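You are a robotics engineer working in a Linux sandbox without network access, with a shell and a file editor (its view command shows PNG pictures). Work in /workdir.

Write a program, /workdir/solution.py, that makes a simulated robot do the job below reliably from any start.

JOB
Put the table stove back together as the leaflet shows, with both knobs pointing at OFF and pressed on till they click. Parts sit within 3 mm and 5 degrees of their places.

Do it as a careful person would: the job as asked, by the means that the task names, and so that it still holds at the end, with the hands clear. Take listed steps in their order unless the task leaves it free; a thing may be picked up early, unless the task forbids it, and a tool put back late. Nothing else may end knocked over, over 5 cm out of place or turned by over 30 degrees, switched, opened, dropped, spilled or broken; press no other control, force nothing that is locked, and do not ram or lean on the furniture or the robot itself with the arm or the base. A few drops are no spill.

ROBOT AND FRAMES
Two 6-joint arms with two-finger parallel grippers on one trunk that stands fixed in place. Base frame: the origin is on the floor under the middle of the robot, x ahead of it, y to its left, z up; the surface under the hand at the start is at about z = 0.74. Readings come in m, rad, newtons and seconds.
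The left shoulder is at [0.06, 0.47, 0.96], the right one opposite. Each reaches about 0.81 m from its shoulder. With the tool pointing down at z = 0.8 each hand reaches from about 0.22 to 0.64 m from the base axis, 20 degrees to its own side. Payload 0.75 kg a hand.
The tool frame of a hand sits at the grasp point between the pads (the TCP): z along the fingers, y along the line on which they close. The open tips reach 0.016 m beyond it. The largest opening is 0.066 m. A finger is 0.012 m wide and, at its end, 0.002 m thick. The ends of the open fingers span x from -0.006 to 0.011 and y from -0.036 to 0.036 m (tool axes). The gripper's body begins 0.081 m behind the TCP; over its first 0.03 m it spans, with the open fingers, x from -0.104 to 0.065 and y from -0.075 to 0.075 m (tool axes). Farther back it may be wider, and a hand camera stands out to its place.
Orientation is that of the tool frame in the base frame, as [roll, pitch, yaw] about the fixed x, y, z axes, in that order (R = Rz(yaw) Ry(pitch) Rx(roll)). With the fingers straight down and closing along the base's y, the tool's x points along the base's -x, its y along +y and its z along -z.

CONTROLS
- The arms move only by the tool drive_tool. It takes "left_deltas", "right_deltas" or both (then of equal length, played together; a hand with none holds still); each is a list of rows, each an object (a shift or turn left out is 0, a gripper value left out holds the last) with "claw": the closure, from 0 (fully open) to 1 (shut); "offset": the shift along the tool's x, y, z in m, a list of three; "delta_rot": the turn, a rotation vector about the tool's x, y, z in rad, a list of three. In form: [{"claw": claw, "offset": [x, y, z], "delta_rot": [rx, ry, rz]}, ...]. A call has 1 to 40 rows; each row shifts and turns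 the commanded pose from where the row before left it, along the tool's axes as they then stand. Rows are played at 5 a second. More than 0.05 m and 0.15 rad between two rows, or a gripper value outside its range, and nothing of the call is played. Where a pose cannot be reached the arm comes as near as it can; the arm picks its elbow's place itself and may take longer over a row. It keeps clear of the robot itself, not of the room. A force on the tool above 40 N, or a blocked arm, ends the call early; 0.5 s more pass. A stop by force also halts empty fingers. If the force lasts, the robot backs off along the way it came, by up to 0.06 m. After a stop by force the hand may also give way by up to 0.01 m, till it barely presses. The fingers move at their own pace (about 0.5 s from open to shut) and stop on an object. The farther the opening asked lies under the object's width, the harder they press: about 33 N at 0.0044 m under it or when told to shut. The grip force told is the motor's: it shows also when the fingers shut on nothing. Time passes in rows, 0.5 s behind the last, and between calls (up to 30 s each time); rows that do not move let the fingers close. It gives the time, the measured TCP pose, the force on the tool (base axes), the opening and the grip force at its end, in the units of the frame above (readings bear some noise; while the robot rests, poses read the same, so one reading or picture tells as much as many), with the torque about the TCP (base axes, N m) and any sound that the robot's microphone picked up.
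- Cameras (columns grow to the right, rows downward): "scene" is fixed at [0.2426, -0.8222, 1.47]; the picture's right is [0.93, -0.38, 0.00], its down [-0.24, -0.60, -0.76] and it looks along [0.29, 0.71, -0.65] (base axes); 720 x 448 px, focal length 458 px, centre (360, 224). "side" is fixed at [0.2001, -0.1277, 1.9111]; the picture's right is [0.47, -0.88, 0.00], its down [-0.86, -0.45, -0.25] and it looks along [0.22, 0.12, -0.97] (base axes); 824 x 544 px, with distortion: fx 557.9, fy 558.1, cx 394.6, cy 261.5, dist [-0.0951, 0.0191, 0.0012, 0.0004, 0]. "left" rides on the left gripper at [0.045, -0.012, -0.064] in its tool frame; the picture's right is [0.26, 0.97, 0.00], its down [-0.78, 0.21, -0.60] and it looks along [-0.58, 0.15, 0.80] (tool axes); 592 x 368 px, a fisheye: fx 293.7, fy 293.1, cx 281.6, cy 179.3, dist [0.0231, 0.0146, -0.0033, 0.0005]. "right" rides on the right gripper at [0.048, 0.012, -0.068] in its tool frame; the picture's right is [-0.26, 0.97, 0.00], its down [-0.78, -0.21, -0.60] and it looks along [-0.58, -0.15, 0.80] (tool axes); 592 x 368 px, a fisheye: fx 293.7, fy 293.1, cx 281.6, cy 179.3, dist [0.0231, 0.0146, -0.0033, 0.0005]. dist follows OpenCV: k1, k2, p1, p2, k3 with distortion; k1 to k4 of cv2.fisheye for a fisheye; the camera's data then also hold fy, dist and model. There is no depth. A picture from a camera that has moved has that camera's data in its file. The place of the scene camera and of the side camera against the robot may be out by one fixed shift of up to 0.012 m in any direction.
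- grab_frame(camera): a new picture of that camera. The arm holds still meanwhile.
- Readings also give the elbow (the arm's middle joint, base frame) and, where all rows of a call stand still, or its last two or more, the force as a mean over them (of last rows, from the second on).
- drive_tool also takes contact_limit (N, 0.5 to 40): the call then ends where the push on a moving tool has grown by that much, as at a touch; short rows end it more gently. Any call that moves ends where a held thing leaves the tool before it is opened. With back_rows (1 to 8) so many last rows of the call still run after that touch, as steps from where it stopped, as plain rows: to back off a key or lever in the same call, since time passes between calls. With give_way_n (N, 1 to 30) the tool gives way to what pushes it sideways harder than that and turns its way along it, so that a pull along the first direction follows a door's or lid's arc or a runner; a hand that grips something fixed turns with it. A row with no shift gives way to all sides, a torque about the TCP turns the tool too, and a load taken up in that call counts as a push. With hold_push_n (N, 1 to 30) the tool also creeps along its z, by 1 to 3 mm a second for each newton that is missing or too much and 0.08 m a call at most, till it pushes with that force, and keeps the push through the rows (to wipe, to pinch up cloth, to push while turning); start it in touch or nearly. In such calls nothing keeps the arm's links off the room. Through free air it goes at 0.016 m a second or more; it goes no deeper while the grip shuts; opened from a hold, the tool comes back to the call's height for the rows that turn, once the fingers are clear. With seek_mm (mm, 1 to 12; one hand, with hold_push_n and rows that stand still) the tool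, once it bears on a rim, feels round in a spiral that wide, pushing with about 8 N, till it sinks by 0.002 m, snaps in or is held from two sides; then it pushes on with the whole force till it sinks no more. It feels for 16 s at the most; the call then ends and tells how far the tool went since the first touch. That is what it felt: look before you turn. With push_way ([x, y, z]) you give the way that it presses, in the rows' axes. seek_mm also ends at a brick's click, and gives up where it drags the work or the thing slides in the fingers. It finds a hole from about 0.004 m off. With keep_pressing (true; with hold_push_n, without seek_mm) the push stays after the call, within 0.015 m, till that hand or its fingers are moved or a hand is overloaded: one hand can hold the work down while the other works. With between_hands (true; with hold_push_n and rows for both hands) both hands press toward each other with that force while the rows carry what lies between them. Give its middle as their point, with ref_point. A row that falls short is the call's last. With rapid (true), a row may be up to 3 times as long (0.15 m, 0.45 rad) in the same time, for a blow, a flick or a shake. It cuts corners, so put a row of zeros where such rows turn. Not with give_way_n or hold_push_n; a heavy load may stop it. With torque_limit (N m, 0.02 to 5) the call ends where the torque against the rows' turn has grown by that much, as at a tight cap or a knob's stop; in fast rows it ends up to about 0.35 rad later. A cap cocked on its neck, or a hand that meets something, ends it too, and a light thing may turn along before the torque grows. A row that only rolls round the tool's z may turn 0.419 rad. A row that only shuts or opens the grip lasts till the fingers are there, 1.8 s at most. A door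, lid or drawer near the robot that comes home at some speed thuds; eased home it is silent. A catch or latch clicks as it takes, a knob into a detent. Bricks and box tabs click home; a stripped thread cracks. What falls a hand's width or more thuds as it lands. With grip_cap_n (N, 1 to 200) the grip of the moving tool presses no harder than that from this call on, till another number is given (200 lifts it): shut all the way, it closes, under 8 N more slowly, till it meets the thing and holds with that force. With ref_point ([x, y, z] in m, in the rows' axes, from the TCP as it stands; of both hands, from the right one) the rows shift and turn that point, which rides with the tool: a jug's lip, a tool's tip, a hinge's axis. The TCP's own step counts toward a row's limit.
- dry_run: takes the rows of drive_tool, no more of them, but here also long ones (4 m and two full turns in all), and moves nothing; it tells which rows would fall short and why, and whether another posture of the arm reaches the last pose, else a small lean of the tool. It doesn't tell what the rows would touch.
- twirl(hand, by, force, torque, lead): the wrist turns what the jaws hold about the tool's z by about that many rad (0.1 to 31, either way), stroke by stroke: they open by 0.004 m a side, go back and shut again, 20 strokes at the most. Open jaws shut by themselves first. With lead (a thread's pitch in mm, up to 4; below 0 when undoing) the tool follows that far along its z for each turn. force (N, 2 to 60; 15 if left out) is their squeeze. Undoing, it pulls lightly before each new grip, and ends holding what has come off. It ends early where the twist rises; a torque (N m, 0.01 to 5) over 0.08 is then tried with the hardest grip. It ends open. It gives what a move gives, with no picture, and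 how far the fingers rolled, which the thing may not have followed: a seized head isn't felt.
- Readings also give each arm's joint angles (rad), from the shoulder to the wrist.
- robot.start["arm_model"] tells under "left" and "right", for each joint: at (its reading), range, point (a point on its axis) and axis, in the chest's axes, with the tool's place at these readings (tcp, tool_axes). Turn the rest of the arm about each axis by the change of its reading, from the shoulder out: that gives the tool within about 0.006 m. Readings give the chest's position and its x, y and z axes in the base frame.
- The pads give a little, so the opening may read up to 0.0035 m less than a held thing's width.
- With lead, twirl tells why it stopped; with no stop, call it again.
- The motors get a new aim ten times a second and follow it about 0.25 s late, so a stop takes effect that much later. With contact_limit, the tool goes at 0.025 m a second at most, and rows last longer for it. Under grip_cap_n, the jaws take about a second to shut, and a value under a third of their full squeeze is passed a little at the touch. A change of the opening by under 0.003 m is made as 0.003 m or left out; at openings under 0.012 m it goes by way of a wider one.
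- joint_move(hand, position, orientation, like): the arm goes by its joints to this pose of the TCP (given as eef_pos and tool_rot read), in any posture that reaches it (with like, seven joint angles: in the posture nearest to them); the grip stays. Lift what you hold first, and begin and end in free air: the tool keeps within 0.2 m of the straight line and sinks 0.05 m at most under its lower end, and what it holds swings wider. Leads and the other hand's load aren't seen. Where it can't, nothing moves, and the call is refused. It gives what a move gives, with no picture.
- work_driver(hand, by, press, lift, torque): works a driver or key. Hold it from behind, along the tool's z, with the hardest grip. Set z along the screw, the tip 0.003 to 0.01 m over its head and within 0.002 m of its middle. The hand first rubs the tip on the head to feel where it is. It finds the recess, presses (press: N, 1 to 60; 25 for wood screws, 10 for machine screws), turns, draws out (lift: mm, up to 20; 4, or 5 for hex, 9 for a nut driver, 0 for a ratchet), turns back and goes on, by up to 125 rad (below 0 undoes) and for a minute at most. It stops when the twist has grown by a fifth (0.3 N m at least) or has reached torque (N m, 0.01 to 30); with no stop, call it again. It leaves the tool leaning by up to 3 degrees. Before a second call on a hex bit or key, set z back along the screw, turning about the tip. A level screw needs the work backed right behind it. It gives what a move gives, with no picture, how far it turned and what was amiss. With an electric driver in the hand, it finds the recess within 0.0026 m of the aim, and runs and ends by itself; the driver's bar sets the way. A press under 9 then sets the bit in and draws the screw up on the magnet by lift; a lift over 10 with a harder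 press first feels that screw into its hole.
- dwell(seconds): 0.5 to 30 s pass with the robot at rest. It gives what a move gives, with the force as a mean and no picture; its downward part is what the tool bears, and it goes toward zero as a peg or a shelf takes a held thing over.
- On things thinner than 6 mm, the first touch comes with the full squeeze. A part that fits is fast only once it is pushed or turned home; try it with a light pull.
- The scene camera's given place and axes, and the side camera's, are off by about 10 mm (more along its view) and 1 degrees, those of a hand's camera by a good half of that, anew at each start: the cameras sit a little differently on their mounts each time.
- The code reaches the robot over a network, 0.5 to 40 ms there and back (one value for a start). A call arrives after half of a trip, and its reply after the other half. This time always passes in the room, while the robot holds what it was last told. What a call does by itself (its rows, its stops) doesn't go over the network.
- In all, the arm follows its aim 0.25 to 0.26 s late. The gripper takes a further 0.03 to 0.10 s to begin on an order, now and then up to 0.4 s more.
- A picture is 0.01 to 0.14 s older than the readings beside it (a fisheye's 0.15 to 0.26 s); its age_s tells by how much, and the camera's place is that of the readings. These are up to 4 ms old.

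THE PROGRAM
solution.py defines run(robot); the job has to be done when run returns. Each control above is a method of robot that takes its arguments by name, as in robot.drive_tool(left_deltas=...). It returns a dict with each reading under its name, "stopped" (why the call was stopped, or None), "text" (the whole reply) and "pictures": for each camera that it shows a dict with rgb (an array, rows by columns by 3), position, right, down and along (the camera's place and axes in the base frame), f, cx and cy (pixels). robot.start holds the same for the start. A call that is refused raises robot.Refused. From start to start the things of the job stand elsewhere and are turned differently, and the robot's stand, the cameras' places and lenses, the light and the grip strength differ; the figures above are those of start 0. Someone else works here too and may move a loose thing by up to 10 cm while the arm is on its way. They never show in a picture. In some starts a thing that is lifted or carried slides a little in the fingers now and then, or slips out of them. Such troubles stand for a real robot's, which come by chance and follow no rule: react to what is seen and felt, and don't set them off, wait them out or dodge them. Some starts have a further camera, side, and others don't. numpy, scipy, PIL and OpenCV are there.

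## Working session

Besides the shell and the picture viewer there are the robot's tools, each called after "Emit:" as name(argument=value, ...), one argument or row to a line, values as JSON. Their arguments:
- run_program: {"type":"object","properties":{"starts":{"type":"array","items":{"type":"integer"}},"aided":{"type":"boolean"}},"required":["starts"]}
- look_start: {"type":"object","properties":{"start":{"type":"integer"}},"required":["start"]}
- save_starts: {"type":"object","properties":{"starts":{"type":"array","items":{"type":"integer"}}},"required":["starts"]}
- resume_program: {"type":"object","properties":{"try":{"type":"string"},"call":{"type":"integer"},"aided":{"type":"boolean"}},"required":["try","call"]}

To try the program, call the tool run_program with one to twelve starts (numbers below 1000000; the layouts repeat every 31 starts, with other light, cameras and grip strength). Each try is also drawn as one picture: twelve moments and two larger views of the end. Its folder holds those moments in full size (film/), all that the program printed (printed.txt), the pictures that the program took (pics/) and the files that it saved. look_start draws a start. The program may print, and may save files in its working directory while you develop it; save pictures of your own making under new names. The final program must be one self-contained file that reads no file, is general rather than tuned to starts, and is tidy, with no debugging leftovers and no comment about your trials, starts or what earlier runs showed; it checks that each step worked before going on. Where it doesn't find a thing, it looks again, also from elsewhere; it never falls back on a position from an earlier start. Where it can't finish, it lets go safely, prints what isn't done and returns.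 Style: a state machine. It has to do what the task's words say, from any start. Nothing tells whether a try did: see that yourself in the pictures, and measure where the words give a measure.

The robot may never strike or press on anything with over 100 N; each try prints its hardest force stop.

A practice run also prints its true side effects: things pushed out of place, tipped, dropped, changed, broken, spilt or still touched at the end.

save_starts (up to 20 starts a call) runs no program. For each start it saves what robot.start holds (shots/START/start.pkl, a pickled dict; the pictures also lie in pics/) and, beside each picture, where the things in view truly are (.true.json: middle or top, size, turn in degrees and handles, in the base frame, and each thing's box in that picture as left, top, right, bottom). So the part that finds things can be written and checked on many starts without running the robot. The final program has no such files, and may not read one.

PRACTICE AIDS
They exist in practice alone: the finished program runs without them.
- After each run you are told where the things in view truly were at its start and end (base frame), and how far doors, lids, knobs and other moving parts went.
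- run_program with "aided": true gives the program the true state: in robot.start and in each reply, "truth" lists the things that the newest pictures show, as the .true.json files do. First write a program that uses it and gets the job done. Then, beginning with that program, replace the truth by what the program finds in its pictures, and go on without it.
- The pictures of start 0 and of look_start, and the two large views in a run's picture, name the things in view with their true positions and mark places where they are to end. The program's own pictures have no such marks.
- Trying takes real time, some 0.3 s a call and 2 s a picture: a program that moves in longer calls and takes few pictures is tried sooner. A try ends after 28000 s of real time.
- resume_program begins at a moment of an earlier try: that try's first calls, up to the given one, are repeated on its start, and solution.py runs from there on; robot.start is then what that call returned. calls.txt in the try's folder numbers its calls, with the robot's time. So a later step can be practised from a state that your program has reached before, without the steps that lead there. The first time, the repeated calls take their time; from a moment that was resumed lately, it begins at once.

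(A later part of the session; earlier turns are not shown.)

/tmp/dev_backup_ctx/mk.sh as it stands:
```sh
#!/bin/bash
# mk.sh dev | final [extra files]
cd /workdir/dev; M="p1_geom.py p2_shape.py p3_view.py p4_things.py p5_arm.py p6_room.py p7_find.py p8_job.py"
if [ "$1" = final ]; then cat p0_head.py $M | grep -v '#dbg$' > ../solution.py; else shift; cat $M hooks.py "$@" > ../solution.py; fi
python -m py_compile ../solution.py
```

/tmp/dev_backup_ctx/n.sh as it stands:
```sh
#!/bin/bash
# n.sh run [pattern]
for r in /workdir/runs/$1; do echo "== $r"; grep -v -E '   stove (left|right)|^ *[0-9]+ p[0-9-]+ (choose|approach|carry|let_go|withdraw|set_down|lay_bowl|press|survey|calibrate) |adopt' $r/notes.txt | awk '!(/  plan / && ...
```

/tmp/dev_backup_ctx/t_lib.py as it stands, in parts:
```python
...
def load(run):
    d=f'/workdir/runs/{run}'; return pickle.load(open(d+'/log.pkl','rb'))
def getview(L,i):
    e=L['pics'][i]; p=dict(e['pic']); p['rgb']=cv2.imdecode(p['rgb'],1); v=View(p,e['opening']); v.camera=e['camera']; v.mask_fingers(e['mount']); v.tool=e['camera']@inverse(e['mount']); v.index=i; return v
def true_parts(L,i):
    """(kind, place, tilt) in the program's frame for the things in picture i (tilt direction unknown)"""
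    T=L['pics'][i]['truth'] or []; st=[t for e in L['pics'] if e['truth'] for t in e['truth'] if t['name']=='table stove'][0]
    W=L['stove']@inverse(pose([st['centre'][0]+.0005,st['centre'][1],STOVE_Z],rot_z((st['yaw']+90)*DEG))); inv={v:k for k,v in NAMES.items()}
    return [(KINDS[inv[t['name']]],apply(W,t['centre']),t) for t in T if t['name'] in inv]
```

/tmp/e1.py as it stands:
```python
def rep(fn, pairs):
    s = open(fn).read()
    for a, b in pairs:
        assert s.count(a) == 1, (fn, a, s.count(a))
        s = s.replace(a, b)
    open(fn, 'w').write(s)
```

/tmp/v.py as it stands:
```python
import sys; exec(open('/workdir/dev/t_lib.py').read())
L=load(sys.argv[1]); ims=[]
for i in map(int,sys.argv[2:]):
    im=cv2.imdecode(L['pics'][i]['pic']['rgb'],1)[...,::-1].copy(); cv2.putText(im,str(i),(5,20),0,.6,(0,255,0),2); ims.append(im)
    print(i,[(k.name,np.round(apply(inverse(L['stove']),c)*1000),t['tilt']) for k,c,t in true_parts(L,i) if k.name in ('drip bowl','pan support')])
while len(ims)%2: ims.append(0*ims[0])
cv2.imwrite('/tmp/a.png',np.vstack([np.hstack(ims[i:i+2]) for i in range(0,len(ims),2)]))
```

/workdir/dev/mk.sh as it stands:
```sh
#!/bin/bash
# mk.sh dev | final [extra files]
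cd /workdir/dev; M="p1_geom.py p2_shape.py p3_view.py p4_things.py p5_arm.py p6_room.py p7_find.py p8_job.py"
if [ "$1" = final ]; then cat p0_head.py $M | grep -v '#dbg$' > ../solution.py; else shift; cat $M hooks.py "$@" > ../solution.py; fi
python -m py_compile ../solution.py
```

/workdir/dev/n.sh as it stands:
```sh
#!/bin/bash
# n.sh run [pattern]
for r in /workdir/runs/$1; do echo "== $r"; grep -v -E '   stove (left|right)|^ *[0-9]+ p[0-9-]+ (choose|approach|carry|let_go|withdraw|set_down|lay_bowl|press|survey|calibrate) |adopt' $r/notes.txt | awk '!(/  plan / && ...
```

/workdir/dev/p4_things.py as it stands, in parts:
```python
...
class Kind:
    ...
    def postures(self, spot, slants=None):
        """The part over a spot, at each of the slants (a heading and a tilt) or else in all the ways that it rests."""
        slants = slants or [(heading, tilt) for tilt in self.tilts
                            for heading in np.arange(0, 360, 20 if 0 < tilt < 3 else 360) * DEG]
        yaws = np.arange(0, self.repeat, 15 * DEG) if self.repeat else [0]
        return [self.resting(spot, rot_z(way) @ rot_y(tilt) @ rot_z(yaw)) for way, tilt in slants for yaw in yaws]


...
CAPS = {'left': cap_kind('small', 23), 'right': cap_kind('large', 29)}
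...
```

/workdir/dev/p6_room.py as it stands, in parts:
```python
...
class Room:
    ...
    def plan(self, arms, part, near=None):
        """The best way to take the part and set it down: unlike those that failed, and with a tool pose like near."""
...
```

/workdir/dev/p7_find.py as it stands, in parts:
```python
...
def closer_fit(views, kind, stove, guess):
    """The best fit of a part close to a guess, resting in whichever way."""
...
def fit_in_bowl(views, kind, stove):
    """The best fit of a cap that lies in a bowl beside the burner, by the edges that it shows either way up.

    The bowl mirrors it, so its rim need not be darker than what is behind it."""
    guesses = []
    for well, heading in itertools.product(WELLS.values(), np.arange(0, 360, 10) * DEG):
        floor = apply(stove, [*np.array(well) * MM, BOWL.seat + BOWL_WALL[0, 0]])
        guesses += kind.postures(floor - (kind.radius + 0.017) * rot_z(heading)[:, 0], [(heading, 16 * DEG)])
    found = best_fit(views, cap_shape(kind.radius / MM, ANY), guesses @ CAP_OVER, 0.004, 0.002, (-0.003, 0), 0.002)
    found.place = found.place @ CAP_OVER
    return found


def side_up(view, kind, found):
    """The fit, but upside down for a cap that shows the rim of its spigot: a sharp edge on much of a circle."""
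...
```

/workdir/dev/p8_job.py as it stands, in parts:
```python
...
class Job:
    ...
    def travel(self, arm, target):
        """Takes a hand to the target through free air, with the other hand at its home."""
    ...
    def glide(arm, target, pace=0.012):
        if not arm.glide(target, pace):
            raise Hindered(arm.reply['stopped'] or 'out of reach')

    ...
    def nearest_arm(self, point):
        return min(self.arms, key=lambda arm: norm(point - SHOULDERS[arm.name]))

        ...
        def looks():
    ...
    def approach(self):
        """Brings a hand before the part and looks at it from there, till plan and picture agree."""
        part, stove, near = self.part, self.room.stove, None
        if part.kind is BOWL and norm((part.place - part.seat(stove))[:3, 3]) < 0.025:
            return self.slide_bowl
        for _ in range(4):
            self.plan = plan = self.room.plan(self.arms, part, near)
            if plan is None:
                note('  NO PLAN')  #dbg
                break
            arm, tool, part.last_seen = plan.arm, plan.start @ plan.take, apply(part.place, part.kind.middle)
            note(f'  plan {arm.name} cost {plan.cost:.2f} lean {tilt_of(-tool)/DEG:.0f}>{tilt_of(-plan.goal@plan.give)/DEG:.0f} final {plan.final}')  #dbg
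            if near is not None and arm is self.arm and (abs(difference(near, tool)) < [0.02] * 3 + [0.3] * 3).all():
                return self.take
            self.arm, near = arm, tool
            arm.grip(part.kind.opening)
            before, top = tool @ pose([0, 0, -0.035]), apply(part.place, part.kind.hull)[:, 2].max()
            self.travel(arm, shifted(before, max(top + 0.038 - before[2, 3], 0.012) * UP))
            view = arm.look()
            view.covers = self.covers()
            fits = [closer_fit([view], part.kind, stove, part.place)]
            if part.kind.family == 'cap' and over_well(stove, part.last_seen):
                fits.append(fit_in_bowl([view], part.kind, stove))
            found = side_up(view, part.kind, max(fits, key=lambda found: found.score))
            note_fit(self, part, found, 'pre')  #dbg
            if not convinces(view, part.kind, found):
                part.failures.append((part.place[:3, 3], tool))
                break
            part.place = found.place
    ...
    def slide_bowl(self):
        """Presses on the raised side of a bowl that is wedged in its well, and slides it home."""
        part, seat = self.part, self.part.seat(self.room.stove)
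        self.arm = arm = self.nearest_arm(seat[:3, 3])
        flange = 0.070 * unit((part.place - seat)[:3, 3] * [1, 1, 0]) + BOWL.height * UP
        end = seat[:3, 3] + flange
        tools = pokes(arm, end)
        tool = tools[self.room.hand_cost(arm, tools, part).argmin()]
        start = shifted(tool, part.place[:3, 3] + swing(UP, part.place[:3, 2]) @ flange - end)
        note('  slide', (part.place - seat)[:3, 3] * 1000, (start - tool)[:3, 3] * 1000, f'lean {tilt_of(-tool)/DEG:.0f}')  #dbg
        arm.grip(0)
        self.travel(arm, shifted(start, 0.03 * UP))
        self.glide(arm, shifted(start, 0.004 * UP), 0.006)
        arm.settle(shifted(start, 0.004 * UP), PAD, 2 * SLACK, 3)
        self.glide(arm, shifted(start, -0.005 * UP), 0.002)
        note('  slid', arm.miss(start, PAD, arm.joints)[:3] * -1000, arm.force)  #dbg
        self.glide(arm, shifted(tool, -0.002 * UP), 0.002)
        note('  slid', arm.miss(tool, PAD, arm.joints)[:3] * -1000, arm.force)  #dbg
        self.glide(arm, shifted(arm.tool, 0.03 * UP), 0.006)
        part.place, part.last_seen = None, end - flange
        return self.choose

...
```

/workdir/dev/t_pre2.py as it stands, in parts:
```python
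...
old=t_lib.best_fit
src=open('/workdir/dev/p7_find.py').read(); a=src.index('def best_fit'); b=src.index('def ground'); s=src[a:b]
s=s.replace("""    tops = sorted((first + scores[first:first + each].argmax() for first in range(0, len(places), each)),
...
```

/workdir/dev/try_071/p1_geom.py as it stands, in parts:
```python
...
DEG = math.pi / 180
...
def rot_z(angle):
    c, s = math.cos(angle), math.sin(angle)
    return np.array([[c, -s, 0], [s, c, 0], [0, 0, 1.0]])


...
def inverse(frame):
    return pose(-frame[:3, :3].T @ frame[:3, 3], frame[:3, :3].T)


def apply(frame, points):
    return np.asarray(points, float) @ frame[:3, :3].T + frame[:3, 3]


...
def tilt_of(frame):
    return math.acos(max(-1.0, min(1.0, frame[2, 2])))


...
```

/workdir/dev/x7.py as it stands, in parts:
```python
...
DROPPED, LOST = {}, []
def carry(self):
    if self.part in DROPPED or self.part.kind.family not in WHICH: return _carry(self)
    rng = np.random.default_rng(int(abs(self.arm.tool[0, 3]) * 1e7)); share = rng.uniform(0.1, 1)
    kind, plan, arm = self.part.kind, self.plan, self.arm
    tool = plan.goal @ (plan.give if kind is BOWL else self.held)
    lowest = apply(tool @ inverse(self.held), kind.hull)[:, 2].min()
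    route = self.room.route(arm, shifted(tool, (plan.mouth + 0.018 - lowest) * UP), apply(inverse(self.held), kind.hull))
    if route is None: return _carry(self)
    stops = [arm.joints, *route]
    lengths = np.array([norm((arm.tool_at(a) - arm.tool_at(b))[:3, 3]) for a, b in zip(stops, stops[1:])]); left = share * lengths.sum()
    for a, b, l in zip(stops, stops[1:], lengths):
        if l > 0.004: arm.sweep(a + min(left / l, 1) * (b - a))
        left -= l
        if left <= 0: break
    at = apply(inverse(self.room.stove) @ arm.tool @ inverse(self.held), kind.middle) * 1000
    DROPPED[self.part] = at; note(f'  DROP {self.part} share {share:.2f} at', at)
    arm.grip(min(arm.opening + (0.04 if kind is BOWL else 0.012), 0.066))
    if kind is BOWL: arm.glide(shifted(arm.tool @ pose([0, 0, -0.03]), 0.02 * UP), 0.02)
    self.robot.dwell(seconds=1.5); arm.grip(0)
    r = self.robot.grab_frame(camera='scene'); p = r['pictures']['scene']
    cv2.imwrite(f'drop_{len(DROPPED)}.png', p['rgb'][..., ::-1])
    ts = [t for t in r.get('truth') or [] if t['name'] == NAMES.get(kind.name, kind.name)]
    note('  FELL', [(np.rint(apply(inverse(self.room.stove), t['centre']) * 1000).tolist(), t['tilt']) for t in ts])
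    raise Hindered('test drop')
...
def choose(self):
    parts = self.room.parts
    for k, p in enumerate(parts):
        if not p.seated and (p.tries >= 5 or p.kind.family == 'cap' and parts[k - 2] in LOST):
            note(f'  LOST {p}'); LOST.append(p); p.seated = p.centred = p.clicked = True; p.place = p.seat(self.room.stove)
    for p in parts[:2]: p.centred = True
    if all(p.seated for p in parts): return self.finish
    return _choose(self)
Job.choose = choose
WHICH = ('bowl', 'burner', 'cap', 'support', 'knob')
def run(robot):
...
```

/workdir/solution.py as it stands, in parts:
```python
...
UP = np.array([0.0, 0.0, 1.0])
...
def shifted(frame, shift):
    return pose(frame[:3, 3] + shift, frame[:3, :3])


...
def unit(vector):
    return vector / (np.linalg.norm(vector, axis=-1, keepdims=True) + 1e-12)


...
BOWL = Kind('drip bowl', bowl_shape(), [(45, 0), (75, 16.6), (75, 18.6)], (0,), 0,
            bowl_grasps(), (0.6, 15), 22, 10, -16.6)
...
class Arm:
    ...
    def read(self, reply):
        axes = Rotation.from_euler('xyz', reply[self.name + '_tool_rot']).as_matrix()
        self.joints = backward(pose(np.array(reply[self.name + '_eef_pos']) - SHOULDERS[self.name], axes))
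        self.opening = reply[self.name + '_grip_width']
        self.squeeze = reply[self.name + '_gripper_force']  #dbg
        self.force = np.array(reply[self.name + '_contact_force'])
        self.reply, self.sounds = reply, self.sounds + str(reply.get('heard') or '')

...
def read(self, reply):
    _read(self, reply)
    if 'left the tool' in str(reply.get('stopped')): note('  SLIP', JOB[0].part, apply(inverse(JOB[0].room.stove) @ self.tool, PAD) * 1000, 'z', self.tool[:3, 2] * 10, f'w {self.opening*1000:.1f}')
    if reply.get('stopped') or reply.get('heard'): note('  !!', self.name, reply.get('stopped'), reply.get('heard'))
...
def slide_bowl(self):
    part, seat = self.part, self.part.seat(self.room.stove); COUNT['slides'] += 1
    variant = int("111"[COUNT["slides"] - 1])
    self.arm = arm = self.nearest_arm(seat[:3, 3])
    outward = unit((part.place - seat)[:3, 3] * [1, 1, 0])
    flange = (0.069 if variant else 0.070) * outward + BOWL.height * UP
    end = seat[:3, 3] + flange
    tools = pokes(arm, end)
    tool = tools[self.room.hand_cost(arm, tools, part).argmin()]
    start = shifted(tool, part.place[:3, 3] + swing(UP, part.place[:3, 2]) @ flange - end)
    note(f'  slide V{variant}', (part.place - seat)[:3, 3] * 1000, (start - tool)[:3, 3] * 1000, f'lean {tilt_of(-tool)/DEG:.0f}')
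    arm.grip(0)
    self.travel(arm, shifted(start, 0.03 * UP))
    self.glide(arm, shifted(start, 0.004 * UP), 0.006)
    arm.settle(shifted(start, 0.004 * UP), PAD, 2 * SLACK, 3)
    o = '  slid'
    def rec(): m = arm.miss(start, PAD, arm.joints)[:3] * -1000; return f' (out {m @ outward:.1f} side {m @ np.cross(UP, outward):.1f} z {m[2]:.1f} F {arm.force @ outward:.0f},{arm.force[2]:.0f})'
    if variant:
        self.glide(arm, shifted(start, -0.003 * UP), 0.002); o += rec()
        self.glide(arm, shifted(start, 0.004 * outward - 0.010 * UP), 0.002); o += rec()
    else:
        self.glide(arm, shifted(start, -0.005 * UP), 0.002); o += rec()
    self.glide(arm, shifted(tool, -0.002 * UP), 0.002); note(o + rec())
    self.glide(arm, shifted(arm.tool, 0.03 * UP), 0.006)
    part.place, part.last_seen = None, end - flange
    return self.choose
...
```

Emit:
resume_program(
  try="074_start53",
  call=244,
  aided=true,
)

```text
start 53: the program ran to its end; ended at 449 s after 31 calls; force stops 0; side effects: none; picture: runs/078_start53/film.png
truly, at the start (base frame, m): table stove middle [0.51, 0.1, 0.782], turned -90.0 degrees; drip bowl middle [0.383, 0.531, 0.757], turned -36.0 degrees; pan support middle [0.598, 0.545, 0.766], turned -92.0 degrees; small burner middle [0.314, 0.291, 0.768], turned -119.0 degrees; small burner cap middle [0.304, 0.191, 0.755], turned -88.0 degrees; drip bowl middle [0.328, -0.333, 0.757], turned -145.0 degrees; pan support middle [0.59, -0.242, 0.767], turned 93.0 degrees; large burner middle [0.317, -0.143, 0.765], turned -53.0 degrees; large burner cap middle [0.311, 0.011, 0.755], turned -88.0 degrees; stove knob middle [0.306, 0.132, 0.762], turned -123.0 degrees; stove knob middle [0.309, 0.07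, 0.762], turned -53.0 degrees; long white board middle [0.478, 0.476, 0.744], turned -92.0 degrees; narrow white board middle [0.307, 0.101, 0.744], turned -88.0 degrees; stove leaflet middle [0.779, 0.097, 0.873], turned -92.0 degrees; long grey board middle [0.466, -0.258, 0.744], turned -90.0 degrees
truly, at the end (base frame, m): table stove middle [0.51, 0.1, 0.782], turned -90.0 degrees; drip bowl middle [0.537, 0.22, 0.8], turned -35.0 degrees; pan support middle [0.6, 0.543, 0.766], turned -91.0 degrees; small burner middle [0.314, 0.291, 0.768], turned -119.0 degrees; small burner cap middle [0.304, 0.191, 0.755], turned -88.0 degrees; drip bowl middle [0.533, -0.024, 0.8], turned 121.0 degrees; pan support middle [0.593, -0.241, 0.767], turned 93.0 degrees; large burner middle [0.318, -0.144, 0.765], turned -52.0 degrees; large burner cap middle [0.311, 0.011, 0.755], turned -88.0 degrees; stove knob middle [0.306, 0.132, 0.762], turned -123.0 degrees; stove knob middle [0.309, 0.07, 0.762], turned -53.0 degrees; long grey board middle [0.469, -0.257, 0.744], turned -90.0 degrees; long white board middle [0.482, 0.47, 0.744], turned -90.0 degrees; stove leaflet middle [0.779, 0.097, 0.873], turned -92.0 degrees; narrow white board middle [0.307, 0.101, 0.744], turned -88.0 degrees; folded orange t-shirt middle [0.605, -0.475, 0.771], turned -89.0 degrees
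truly, parts that move: white cake box right side turns from 90 (shut) to 0 (open) degrees: -0 at the start, -0 to -0 on the way, -0 at the end; white cake box right back ear turns from 90 (shut) to 0 (open) degrees: 0 at the start, 0 to 0 on the way, 0 at the end; white cake box right front ear turns from 90 (shut) to 0 (open) degrees: -0 at the start, -0 to -0 on the way, -0 at the end; white cake box right lid wing turns from 90 (shut) to 0 (open) degrees: 0 at the start, 0 to 0 on the way, 0 at the end
tries [0, 2, 0, 0, 0, 0, 0, 0, 0, 0] cpu 2
```

```bash
cd /workdir/dev; ./n.sh '078_*' 'slid|RESULT|TROUBLE' | cut -c1-170
```

```text
== /workdir/runs/078_start53
p1 slide_bowl right drip bowl
p1 slide V1 [-7. -0.6 4.1] [-6. -0.5 7.6] lean 20
p1 slid (out 0.4 side -1.4 z 1.0 F 4,6) (out -0.3 side -2.1 z 0.4 F -2,14) (out -4.3 side -2.0 z -7.6 F 11,14)
p3 RESULT True {'slides': 1}
```

```bash
cd /workdir/dev; python mk14.py 029_start20 0 111 && ./mk.sh dev x14.py; echo ok
```

```text
ok
```

Emit:
resume_program(
  try="029_start20",
  call=138,
  aided=true,
)

```text
start 20: the program ran to its end; ended at 288 s after 33 calls; force stops 0; side effects: none; picture: runs/079_start20/film.png
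truly, at the start (base frame, m): table stove middle [0.56, -0.1, 0.782], turned -90.0 degrees; drip bowl middle [0.418, 0.277, 0.757], turned -76.0 degrees; pan support middle [0.666, 0.384, 0.765], turned -152.0 degrees; small burner middle [0.385, 0.149, 0.764], turned 4.0 degrees; small burner cap middle [0.358, -0.009, 0.755], turned -91.0 degrees; drip bowl middle [0.359, -0.53, 0.757], turned -77.0 degrees; pan support middle [0.561, -0.442, 0.767], turned 92.0 degrees; large burner middle [0.364, -0.327, 0.76], turned 79.0 degrees; large burner cap middle [0.354, -0.189, 0.755], turned -91.0 degrees; stove knob middle [0.357, -0.068, 0.762], turned -126.0 degrees; stove knob middle [0.355, -0.13, 0.762], turned -56.0 degrees; narrow white board middle [0.356, -0.099, 0.744], turned -91.0 degrees; long white board middle [0.515, 0.301, 0.744], turned -76.0 degrees
truly, at the end (base frame, m): table stove middle [0.56, -0.1, 0.782], turned -90.0 degrees; drip bowl middle [0.585, 0.023, 0.8], turned 19.0 degrees; pan support middle [0.666, 0.384, 0.765], turned -152.0 degrees; small burner middle [0.385, 0.149, 0.764], turned 4.0 degrees; small burner cap middle [0.358, -0.009, 0.755], turned -91.0 degrees; drip bowl middle [0.359, -0.53, 0.757], turned -77.0 degrees; pan support middle [0.561, -0.442, 0.767], turned 92.0 degrees; large burner middle [0.364, -0.327, 0.76], turned 79.0 degrees; large burner cap middle [0.354, -0.189, 0.755], turned -91.0 degrees; stove knob middle [0.357, -0.068, 0.762], turned -126.0 degrees; stove knob middle [0.355, -0.13, 0.762], turned -56.0 degrees; narrow white board middle [0.356, -0.099, 0.744], turned -91.0 degrees; long white board middle [0.515, 0.301, 0.744], turned -76.0 degrees; long grey board middle [0.51, -0.465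, 0.744], turned -90.0 degrees; stove leaflet middle [0.835, -0.074, 0.873], turned -97.0 degrees
truly, parts that move: white cake box right side turns from 90 (shut) to 0 (open) degrees: -0 at the start, -0 to -0 on the way, -0 at the end; white cake box right back ear turns from 90 (shut) to 0 (open) degrees: 0 at the start, 0 to 0 on the way, 0 at the end; white cake box right front ear turns from 90 (shut) to 0 (open) degrees: -0 at the start, -0 to -0 on the way, -0 at the end; white cake box inner wall turns from 90 (shut) to 0 (open) degrees: -0 at the start, -0 to -0 on the way, -0 at the end; white cake box wall top turns from 90 (shut) to 0 (open) degrees: -0 at the start, -0 to -0 on the way, -0 at the end; white cake box front wall turns from 90 (shut) to 0 (open) degrees: -0 at the start, -0 to -0 on the way, -0 at the end; white cake box right lid wing turns from 90 (shut) to 0 (open) degrees: 0 at the start, 0 to 0 on the way, 0 at the end
tries [2, 0, 0, 0, 0, 0, 0, 0, 0, 0] cpu 2
```

```bash
cd /workdir/dev; ./n.sh '079_*' 'slid|RESULT|TROUBLE' | cut -c1-170; python mk14.py 074_start47 0 111 && ./mk.sh dev x14.py; echo ok
```

```text
== /workdir/runs/079_start20
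p1 slide_bowl left drip bowl
p1 slide V1 [-8.3 -3.7 5.5] [-6.8 -3. 10.7] lean 35
p1 slid (out -0.4 side 1.3 z 2.5 F 1,6) (out -0.6 side 3.9 z 2.1 F -2,10) (out -6.4 side 1.9 z -8.9 F 2,12)
p3 RESULT True {'slides': 1}
ok
```

Emit:
resume_program(
  try="074_start47",
  call=170,
  aided=true,
)

```text
start 47: the program ran to its end; ended at 366 s after 48 calls; force stops 0; side effects: none; picture: runs/080_start47/film.png
truly, at the start (base frame, m): table stove middle [0.51, 0.06, 0.782], turned -90.0 degrees; drip bowl middle [0.337, 0.441, 0.757], turned 164.0 degrees; pan support middle [0.609, 0.478, 0.766], turned 175.0 degrees; small burner middle [0.313, 0.259, 0.768], turned -153.0 degrees; small burner cap middle [0.293, 0.182, 0.755], turned 28.0 degrees; drip bowl middle [0.343, -0.296, 0.757], turned -91.0 degrees; pan support middle [0.53, -0.283, 0.767], turned -92.0 degrees; large burner middle [0.296, -0.135, 0.768], turned -35.0 degrees; large burner cap middle [0.309, -0.034, 0.755], turned -89.0 degrees; stove knob middle [0.307, 0.087, 0.762], turned -124.0 degrees; stove knob middle [0.308, 0.025, 0.762], turned -54.0 degrees; narrow white board middle [0.307, 0.056, 0.744], turned -89.0 degrees; long grey board middle [0.443, -0.298, 0.744], turned -91.0 degrees
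truly, at the end (base frame, m): table stove middle [0.51, 0.06, 0.782], turned -90.0 degrees; drip bowl middle [0.537, 0.183, 0.8], turned -153.0 degrees; pan support middle [0.609, 0.478, 0.766], turned 175.0 degrees; small burner middle [0.313, 0.259, 0.768], turned -153.0 degrees; small burner cap middle [0.293, 0.182, 0.755], turned 28.0 degrees; drip bowl middle [0.343, -0.296, 0.757], turned -91.0 degrees; pan support middle [0.53, -0.283, 0.767], turned -92.0 degrees; large burner middle [0.296, -0.135, 0.768], turned -35.0 degrees; large burner cap middle [0.309, -0.034, 0.755], turned -89.0 degrees; stove knob middle [0.307, 0.087, 0.762], turned -124.0 degrees; stove knob middle [0.308, 0.025, 0.762], turned -54.0 degrees; narrow white board middle [0.307, 0.056, 0.744], turned -89.0 degrees; long white board middle [0.482, 0.426, 0.744], turned -93.0 degrees; long grey board middle [0.443, -0.298, 0.744], turned -91.0 degrees; stove leaflet middle [0.791, 0.051, 0.873], turned -94.0 degrees; folded orange t-shirt middle [0.605, -0.525, 0.771], turned -89.0 degrees
truly, parts that move: white cake box right side turns from 90 (shut) to 0 (open) degrees: -0 at the start, -0 to -0 on the way, -0 at the end; white cake box right back ear turns from 90 (shut) to 0 (open) degrees: 0 at the start, 0 to 0 on the way, 0 at the end; white cake box right front ear turns from 90 (shut) to 0 (open) degrees: -0 at the start, -0 to -0 on the way, -0 at the end; white cake box right lid wing turns from 90 (shut) to 0 (open) degrees: 0 at the start, 0 to 0 on the way, 0 at the end
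tries [3, 0, 0, 0, 0, 0, 0, 0, 0, 0] cpu 3
```

```bash
cd /workdir/dev; ./n.sh '080_*' 'slid|RESULT|TROUBLE' | cut -c1-170; python mk14.py 032_start40 1 111 && ./mk.sh dev x14.py; echo ok
```

```text
== /workdir/runs/080_start47
p1 slide_bowl left drip bowl
p1 slide V1 [-0.8 9.4 4.9] [-0.8 7.6 10.4] lean 15
p1 slid (out -0.5 side -0.5 z 0.7 F 2,3) (out -2.2 side -3.1 z -0.1 F -2,12) (out -3.6 side -5.8 z -0.1 F 7,20)
p3 slide_bowl left drip bowl
p3 slide V1 [-1.1 7.8 3.9] [-1. 6.7 7.7] lean 15
p3 slid (out -2.5 side -0.8 z -0.7 F -1,5) (out -0.7 side 1.9 z -7.0 F -4,11) (out -3.3 side -2.6 z -6.8 F 7,10)
p5 RESULT True {'slides': 2}
ok
```

Emit:
resume_program(
  try="032_start40",
  call=202,
  aided=true,
)

```text
start 40: the program ran to its end; ended at 366 s after 32 calls; force stops 0; side effects: none; picture: runs/081_start40/film.png
truly, at the start (base frame, m): table stove middle [0.559, 0.003, 0.782], turned -90.0 degrees; drip bowl middle [0.407, 0.428, 0.757], turned 33.0 degrees; pan support middle [0.652, 0.49, 0.765], turned -128.0 degrees; small burner middle [0.321, 0.239, 0.76], turned 153.0 degrees; small burner cap middle [0.341, 0.13, 0.755], turned -150.0 degrees; drip bowl middle [0.41, -0.365, 0.757], turned -90.0 degrees; pan support middle [0.598, -0.365, 0.767], turned -45.0 degrees; large burner middle [0.365, -0.238, 0.76], turned -74.0 degrees; large burner cap middle [0.352, -0.087, 0.755], turned -93.0 degrees; stove knob middle [0.36, 0.034, 0.762], turned -128.0 degrees; stove knob middle [0.356, -0.028, 0.762], turned -58.0 degrees; narrow white board middle [0.358, 0.003, 0.744], turned -93.0 degrees; long white board middle [0.533, 0.398, 0.744], turned -89.0 degrees; long grey board middle [0.51, -0.365, 0.744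], turned -90.0 degrees
truly, at the end (base frame, m): table stove middle [0.559, 0.003, 0.782], turned -90.0 degrees; drip bowl middle [0.587, 0.125, 0.8], turned -95.0 degrees; pan support middle [0.652, 0.49, 0.765], turned -128.0 degrees; small burner middle [0.321, 0.239, 0.76], turned 153.0 degrees; small burner cap middle [0.341, 0.13, 0.755], turned -150.0 degrees; drip bowl middle [0.585, -0.116, 0.8], turned -121.0 degrees; pan support middle [0.598, -0.365, 0.767], turned -45.0 degrees; large burner middle [0.365, -0.238, 0.76], turned -74.0 degrees; large burner cap middle [0.352, -0.087, 0.755], turned -93.0 degrees; stove knob middle [0.36, 0.034, 0.762], turned -128.0 degrees; stove knob middle [0.356, -0.028, 0.762], turned -58.0 degrees; long grey board middle [0.51, -0.365, 0.744], turned -90.0 degrees; narrow white board middle [0.358, 0.003, 0.744], turned -93.0 degrees; white cake box right front ear middle [0.411, 0.649, 0.741], turned to -0.0 degrees (shut 90.0, open 0.0); stove leaflet middle [0.835, -0.003, 0.873], turned -87.0 degrees; long white board middle [0.533, 0.398, 0.744], turned -89.0 degrees
truly, parts that move: white cake box right side turns from 90 (shut) to 0 (open) degrees: -0 at the start, -0 to -0 on the way, -0 at the end; white cake box right back ear turns from 90 (shut) to 0 (open) degrees: 0 at the start, 0 to 0 on the way, 0 at the end; white cake box right front ear turns from 90 (shut) to 0 (open) degrees: -0 at the start, -0 to -0 on the way, -0 at the end; white cake box inner wall turns from 90 (shut) to 0 (open) degrees: -0 at the start, -0 to -0 on the way, -0 at the end
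tries [0, 2, 0, 0, 0, 0, 0, 0, 0, 0] cpu 2
```

```bash
cd /workdir/dev; ./n.sh '081_*' 'slid|RESULT|TROUBLE' | cut -c1-170
```

```text
== /workdir/runs/081_start40
p1 slide_bowl right drip bowl
p1 slide V1 [-3.5 -10.2 5.] [-2.9 -8.3 11.3] lean 15
p1 slid (out -0.1 side -0.2 z -0.7 F -0,2) (out 2.7 side -0.8 z -8.1 F -2,3) (out -6.6 side 3.7 z -11.5 F 11,2)
p3 RESULT True {'slides': 1}
```

```bash
cd /workdir/dev; python - <<'E'
exec(open('/tmp/e1.py').read())
rep('p8_job.py',[('''        """Presses on the raised side of a bowl that is wedged in its well, and slides it home."""
        part, seat = self.part, self.part.seat(self.room.stove)
        self.arm = arm = self.nearest_arm(seat[:3, 3])
        flange = 0.070 * unit((part.place - seat)[:3, 3] * [1, 1, 0]) + BOWL.height * UP
''','''        """Presses the raised side of a wedged bowl down and outward, which frees its low edge, and slides it home."""
        part, seat = self.part, self.part.seat(self.room.stove)
        self.arm = arm = self.nearest_arm(seat[:3, 3])
        outward = unit((part.place - seat)[:3, 3] * [1, 1, 0])
        flange = 0.069 * outward + BOWL.height * UP
'''),
('''        self.glide(arm, shifted(start, -0.005 * UP), 0.002)
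''','''        self.glide(arm, shifted(start, -0.003 * UP), 0.002)
        self.glide(arm, shifted(start, 0.004 * outward - 0.01 * UP), 0.002)
'''),
('''        for _ in range(4):
            self.plan = plan''','''        for looks in range(4):
            self.plan = plan'''),
('''            self.travel(arm, shifted(before, max(top + 0.038 - before[2, 3], 0.012) * UP))
''','''            self.travel(arm, shifted(before, max(top + 0.038 - before[2, 3], 0.012) * UP))
            if looks == 3:
                return self.take
'''),
('''"""Brings a hand before the part and looks at it from there, till plan and picture agree."""''','''"""Brings a hand before the part and looks at it from there: till plan and picture agree, or three times."""''')])
E
cd /workdir/runs; for d in 03[4-9]_* 04* 05* 06* 07[0-5]*; do if ! grep -q "test drop\|DROP\|STAGE" $d/solution.py 2>/dev/null; then grep -hE 'left the tool|slipped out' $d/printed.txt 2>/dev/null | sed "s/^/$d /" | cut -d: -f1; fi; done | awk '{$1="";$2=""; print}' | sort | uniq -c
```

```text
      1   422.5 stopped in row 4 (right hand)
      1   606.4 stopped in row 6 (right hand)
      1   606.7 stopped in row 6 (right hand)
      1   610.5 stopped in row 4 (right hand)
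      1   drip bowl
      7   large burner
      6   large cap
     10   pan support
      3   small burner
      9   small cap
      1   stopped in row 5 (right hand)
      1   stopped in row 6 (right hand)
```

```bash
cd /workdir/dev
./n.sh '074_start53' | awk '/DROP left small cap/{f=1} f{print} /LOST left small cap/{exit}' | grep -v 'stove q' | cut -c1-170 | head -50
```

```text
p79 DROP left small cap share 0.85 at [-10.6 104.4 54.9]
p79 FELL [([-10.0, 103.0, 4.0], 50)]
p79 TROUBLE test drop
p79 recover left small cap
p79 find left small cap
p81 plan left cost 1.49 lean 17>30 final False
p82 spigot 0.43
p82 pre left small cap s0.36 q0.44/32 at [-9.3 105.4 9.2] tilt 45 moved [-3.5 1.6 8.9]
p82 find left small cap
p86 plan left cost 1.33 lean 17>20 final True
p87 spigot 0.74
p87 pre left small cap s0.28 q0.43/18 at [-2. 97.3 -7.2] tilt 15 moved [19.8 -19.1 0.9]
p87 find left small cap
p98 plan left cost 0.49 lean 0>0 final True
p99 spigot 0.65
p99 pre left small cap s0.11 q0.13/9 at [-24.5 91.9 7.9] tilt 29 moved [10.1 7.8 5.1]
p99 find left small cap
p103 plan left cost 0.76 lean 25>25 final True
p104 spigot 0.33
p104 pre left small cap s0.11 q0.14/10 at [-49.2 -101.2 7.9] tilt 26 moved [-7.4 -9.1 4.1]
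p104 LOST left small cap
```

```bash
cd /workdir/dev; export OMP_NUM_THREADS=1; python /tmp/v.py 074_start53 80 81 82 87 >/dev/null
```

```text
(no output)
```

View /tmp/a.png

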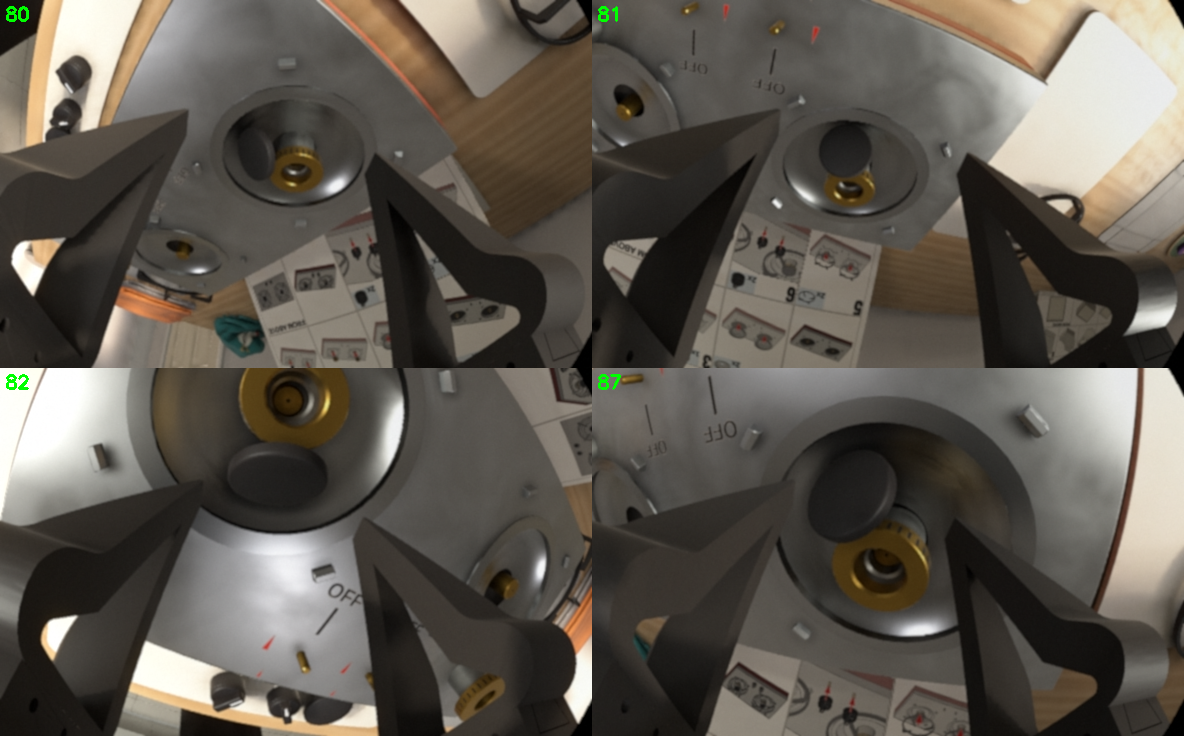

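```bash
cd /workdir/dev; export OMP_NUM_THREADS=1; python - <<'E'
exec(open('/tmp/e1.py').read())
rep('p7_find.py',[('''    """The best fit of a cap that lies in a bowl beside the burner, by the edges that it shows either way up.
''','''    """The best fit of a cap that lies in a bowl or leans on the burner, by the edges that it shows either way up.
'''),
('''        guesses += kind.postures(floor - (kind.radius + 0.017) * rot_z(heading)[:, 0], [(heading, 16 * DEG)])
''','''        spot = floor - (kind.radius + 0.017) * rot_z(heading)[:, 0]
        guesses += kind.postures(spot, [(heading, 16 * DEG), (heading + math.pi, 50 * DEG)])
''')])
E
cat > t_cb8.py <<'E'
exec(open('/workdir/dev/t_lib.py').read())
def note(*a,**k): pass
def show(t,f,S,kind,L,i): print(t,f'{f.score:.2f} {f.quality:.2f}/{f.met}',apply(inverse(S)@f.place,kind.middle)*1000,f'{tilt_of(f.place)/DEG:.0f}',[(np.round(apply(inverse(S),c)*1000),t['tilt']) for k,c,t in true_parts(L,i) if k is kind],flush=True)
L=load('074_start53'); S=L['stove']; kind=CAPS['left']
for ids in ((80,81),(82,),(87,),(99,)):
    V=[getview(L,i) for i in ids]; t=time.process_time(); f=fit_in_bowl(V,kind,S); show((ids,round(time.process_time()-t,1)),f,S,kind,L,ids[0])
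    if len(ids)==1: show('   closer',closer_fit(V,kind,S,f.place),S,kind,L,ids[0]); show('   side',side_up(V[0],kind,f),S,kind,L,ids[0])
import re
for d in sorted(glob.glob('/workdir/runs/0[67]*/notes.txt')):
    run=d.split('/')[-2]
    if run=='074_start53': continue
    hits=[(int(m[1]),m[2]) for m in re.finditer(r'p(\d+)\s+pre (\w+) \w+ cap .* at \[\s*(-?[\d.]+)\s+(-?[\d.]+)',open(d).read()) if math.hypot(float(m[3])-25,abs(float(m[4]))-122)<60]
    if not hits: continue
    L=load(run); S=L['stove']
    for i,side in hits[:2]:
        if L['pics'][i]['truth']: show((run,i),fit_in_bowl([getview(L,i)],CAPS[side],S),S,CAPS[side],L,i)
E
python t_cb8.py
```

```text
((80, 81), 0.5) 0.75 0.86/89 [ -5.1 108.    3.2] 50 [(array([ -8., 104.,   4.]), 50)]
((82,), 0.3) 0.52 0.67/35 [ -6.7 107.8   4.8] 44 [(array([ -8., 104.,   4.]), 50)]
   closer 0.38 0.45/33 [ -6.8 109.8  10.1] 46 [(array([ -8., 104.,   4.]), 50)]
   side 0.52 0.67/35 [ -6.7 107.8   4.8] 44 [(array([ -8., 104.,   4.]), 50)]
((87,), 0.3) 0.75 0.96/50 [ -5.8 108.7   3.8] 50 [(array([ -8., 104.,   4.]), 50)]
   closer 0.35 0.42/31 [ -7.7 111.5   7.9] 52 [(array([ -8., 104.,   4.]), 50)]
   side 0.75 0.96/50 [ -5.8 108.7   3.8] 50 [(array([ -8., 104.,   4.]), 50)]
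((99,), 0.3) 0.66 0.85/44 [ -5.7 108.9   4.1] 50 [(array([ -8., 104.,   4.]), 50)]
   closer 0.44 0.53/38 [ -9.5 110.6  10.5] 53 [(array([ -8., 104.,   4.]), 50)]
   side 0.66 0.85/44 [ -5.7 108.9   4.1] 50 [(array([ -8., 104.,   4.]), 50)]
('074_start32', 65) 0.64 0.83/43 [-2.5 95.6 -7.3] 18 [(array([-3., 95., -5.]), 13)]
('074_start35', 63) 0.67 0.87/45 [-12.  105.   -4.2] 14 [(array([-10., 104.,  -5.]), 13)]
('074_start47', 75) 0.48 0.62/32 [ -5.6 102.7   4.3] 47 [(array([ -8., 102.,   8.]), 126)]
('074_start47', 76) 0.43 0.56/29 [ -5.7 101.6   1. ] 49 [(array([ -8., 102.,   8.]), 126)]
```

```bash
cd /workdir/dev; python - <<'E'
s=open('x7.py').read()
s=s.replace("if self.part in DROPPED or self.part.kind.family not in WHICH:","if DROPPED.get(self.part, 0) >= 2 or not self.plan.final or self.part.kind.family not in WHICH:")
s=s.replace("DROPPED[self.part] = at; note(","DROPPED[self.part] = DROPPED.get(self.part, 0) + 1; self.part.tries = 1; self.part.failures = []; note(")
s=s.replace("f'drop_{len(DROPPED)}.png'","f'drop_{sum(DROPPED.values())}.png'")
s=s.replace("p.tries >= 5 or","p.tries >= 8 or")
s=s.replace("if all(p.seated for p in parts): return self.finish","if all(p.seated for p in parts[:6]): return None")
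s=s.replace("WHICH = ('bowl', 'burner', 'cap', 'support', 'knob')","WHICH = ('burner', 'cap')")
open('x15.py','w').write(s)
E
./mk.sh dev x15.py
```

```text
(no output)
```

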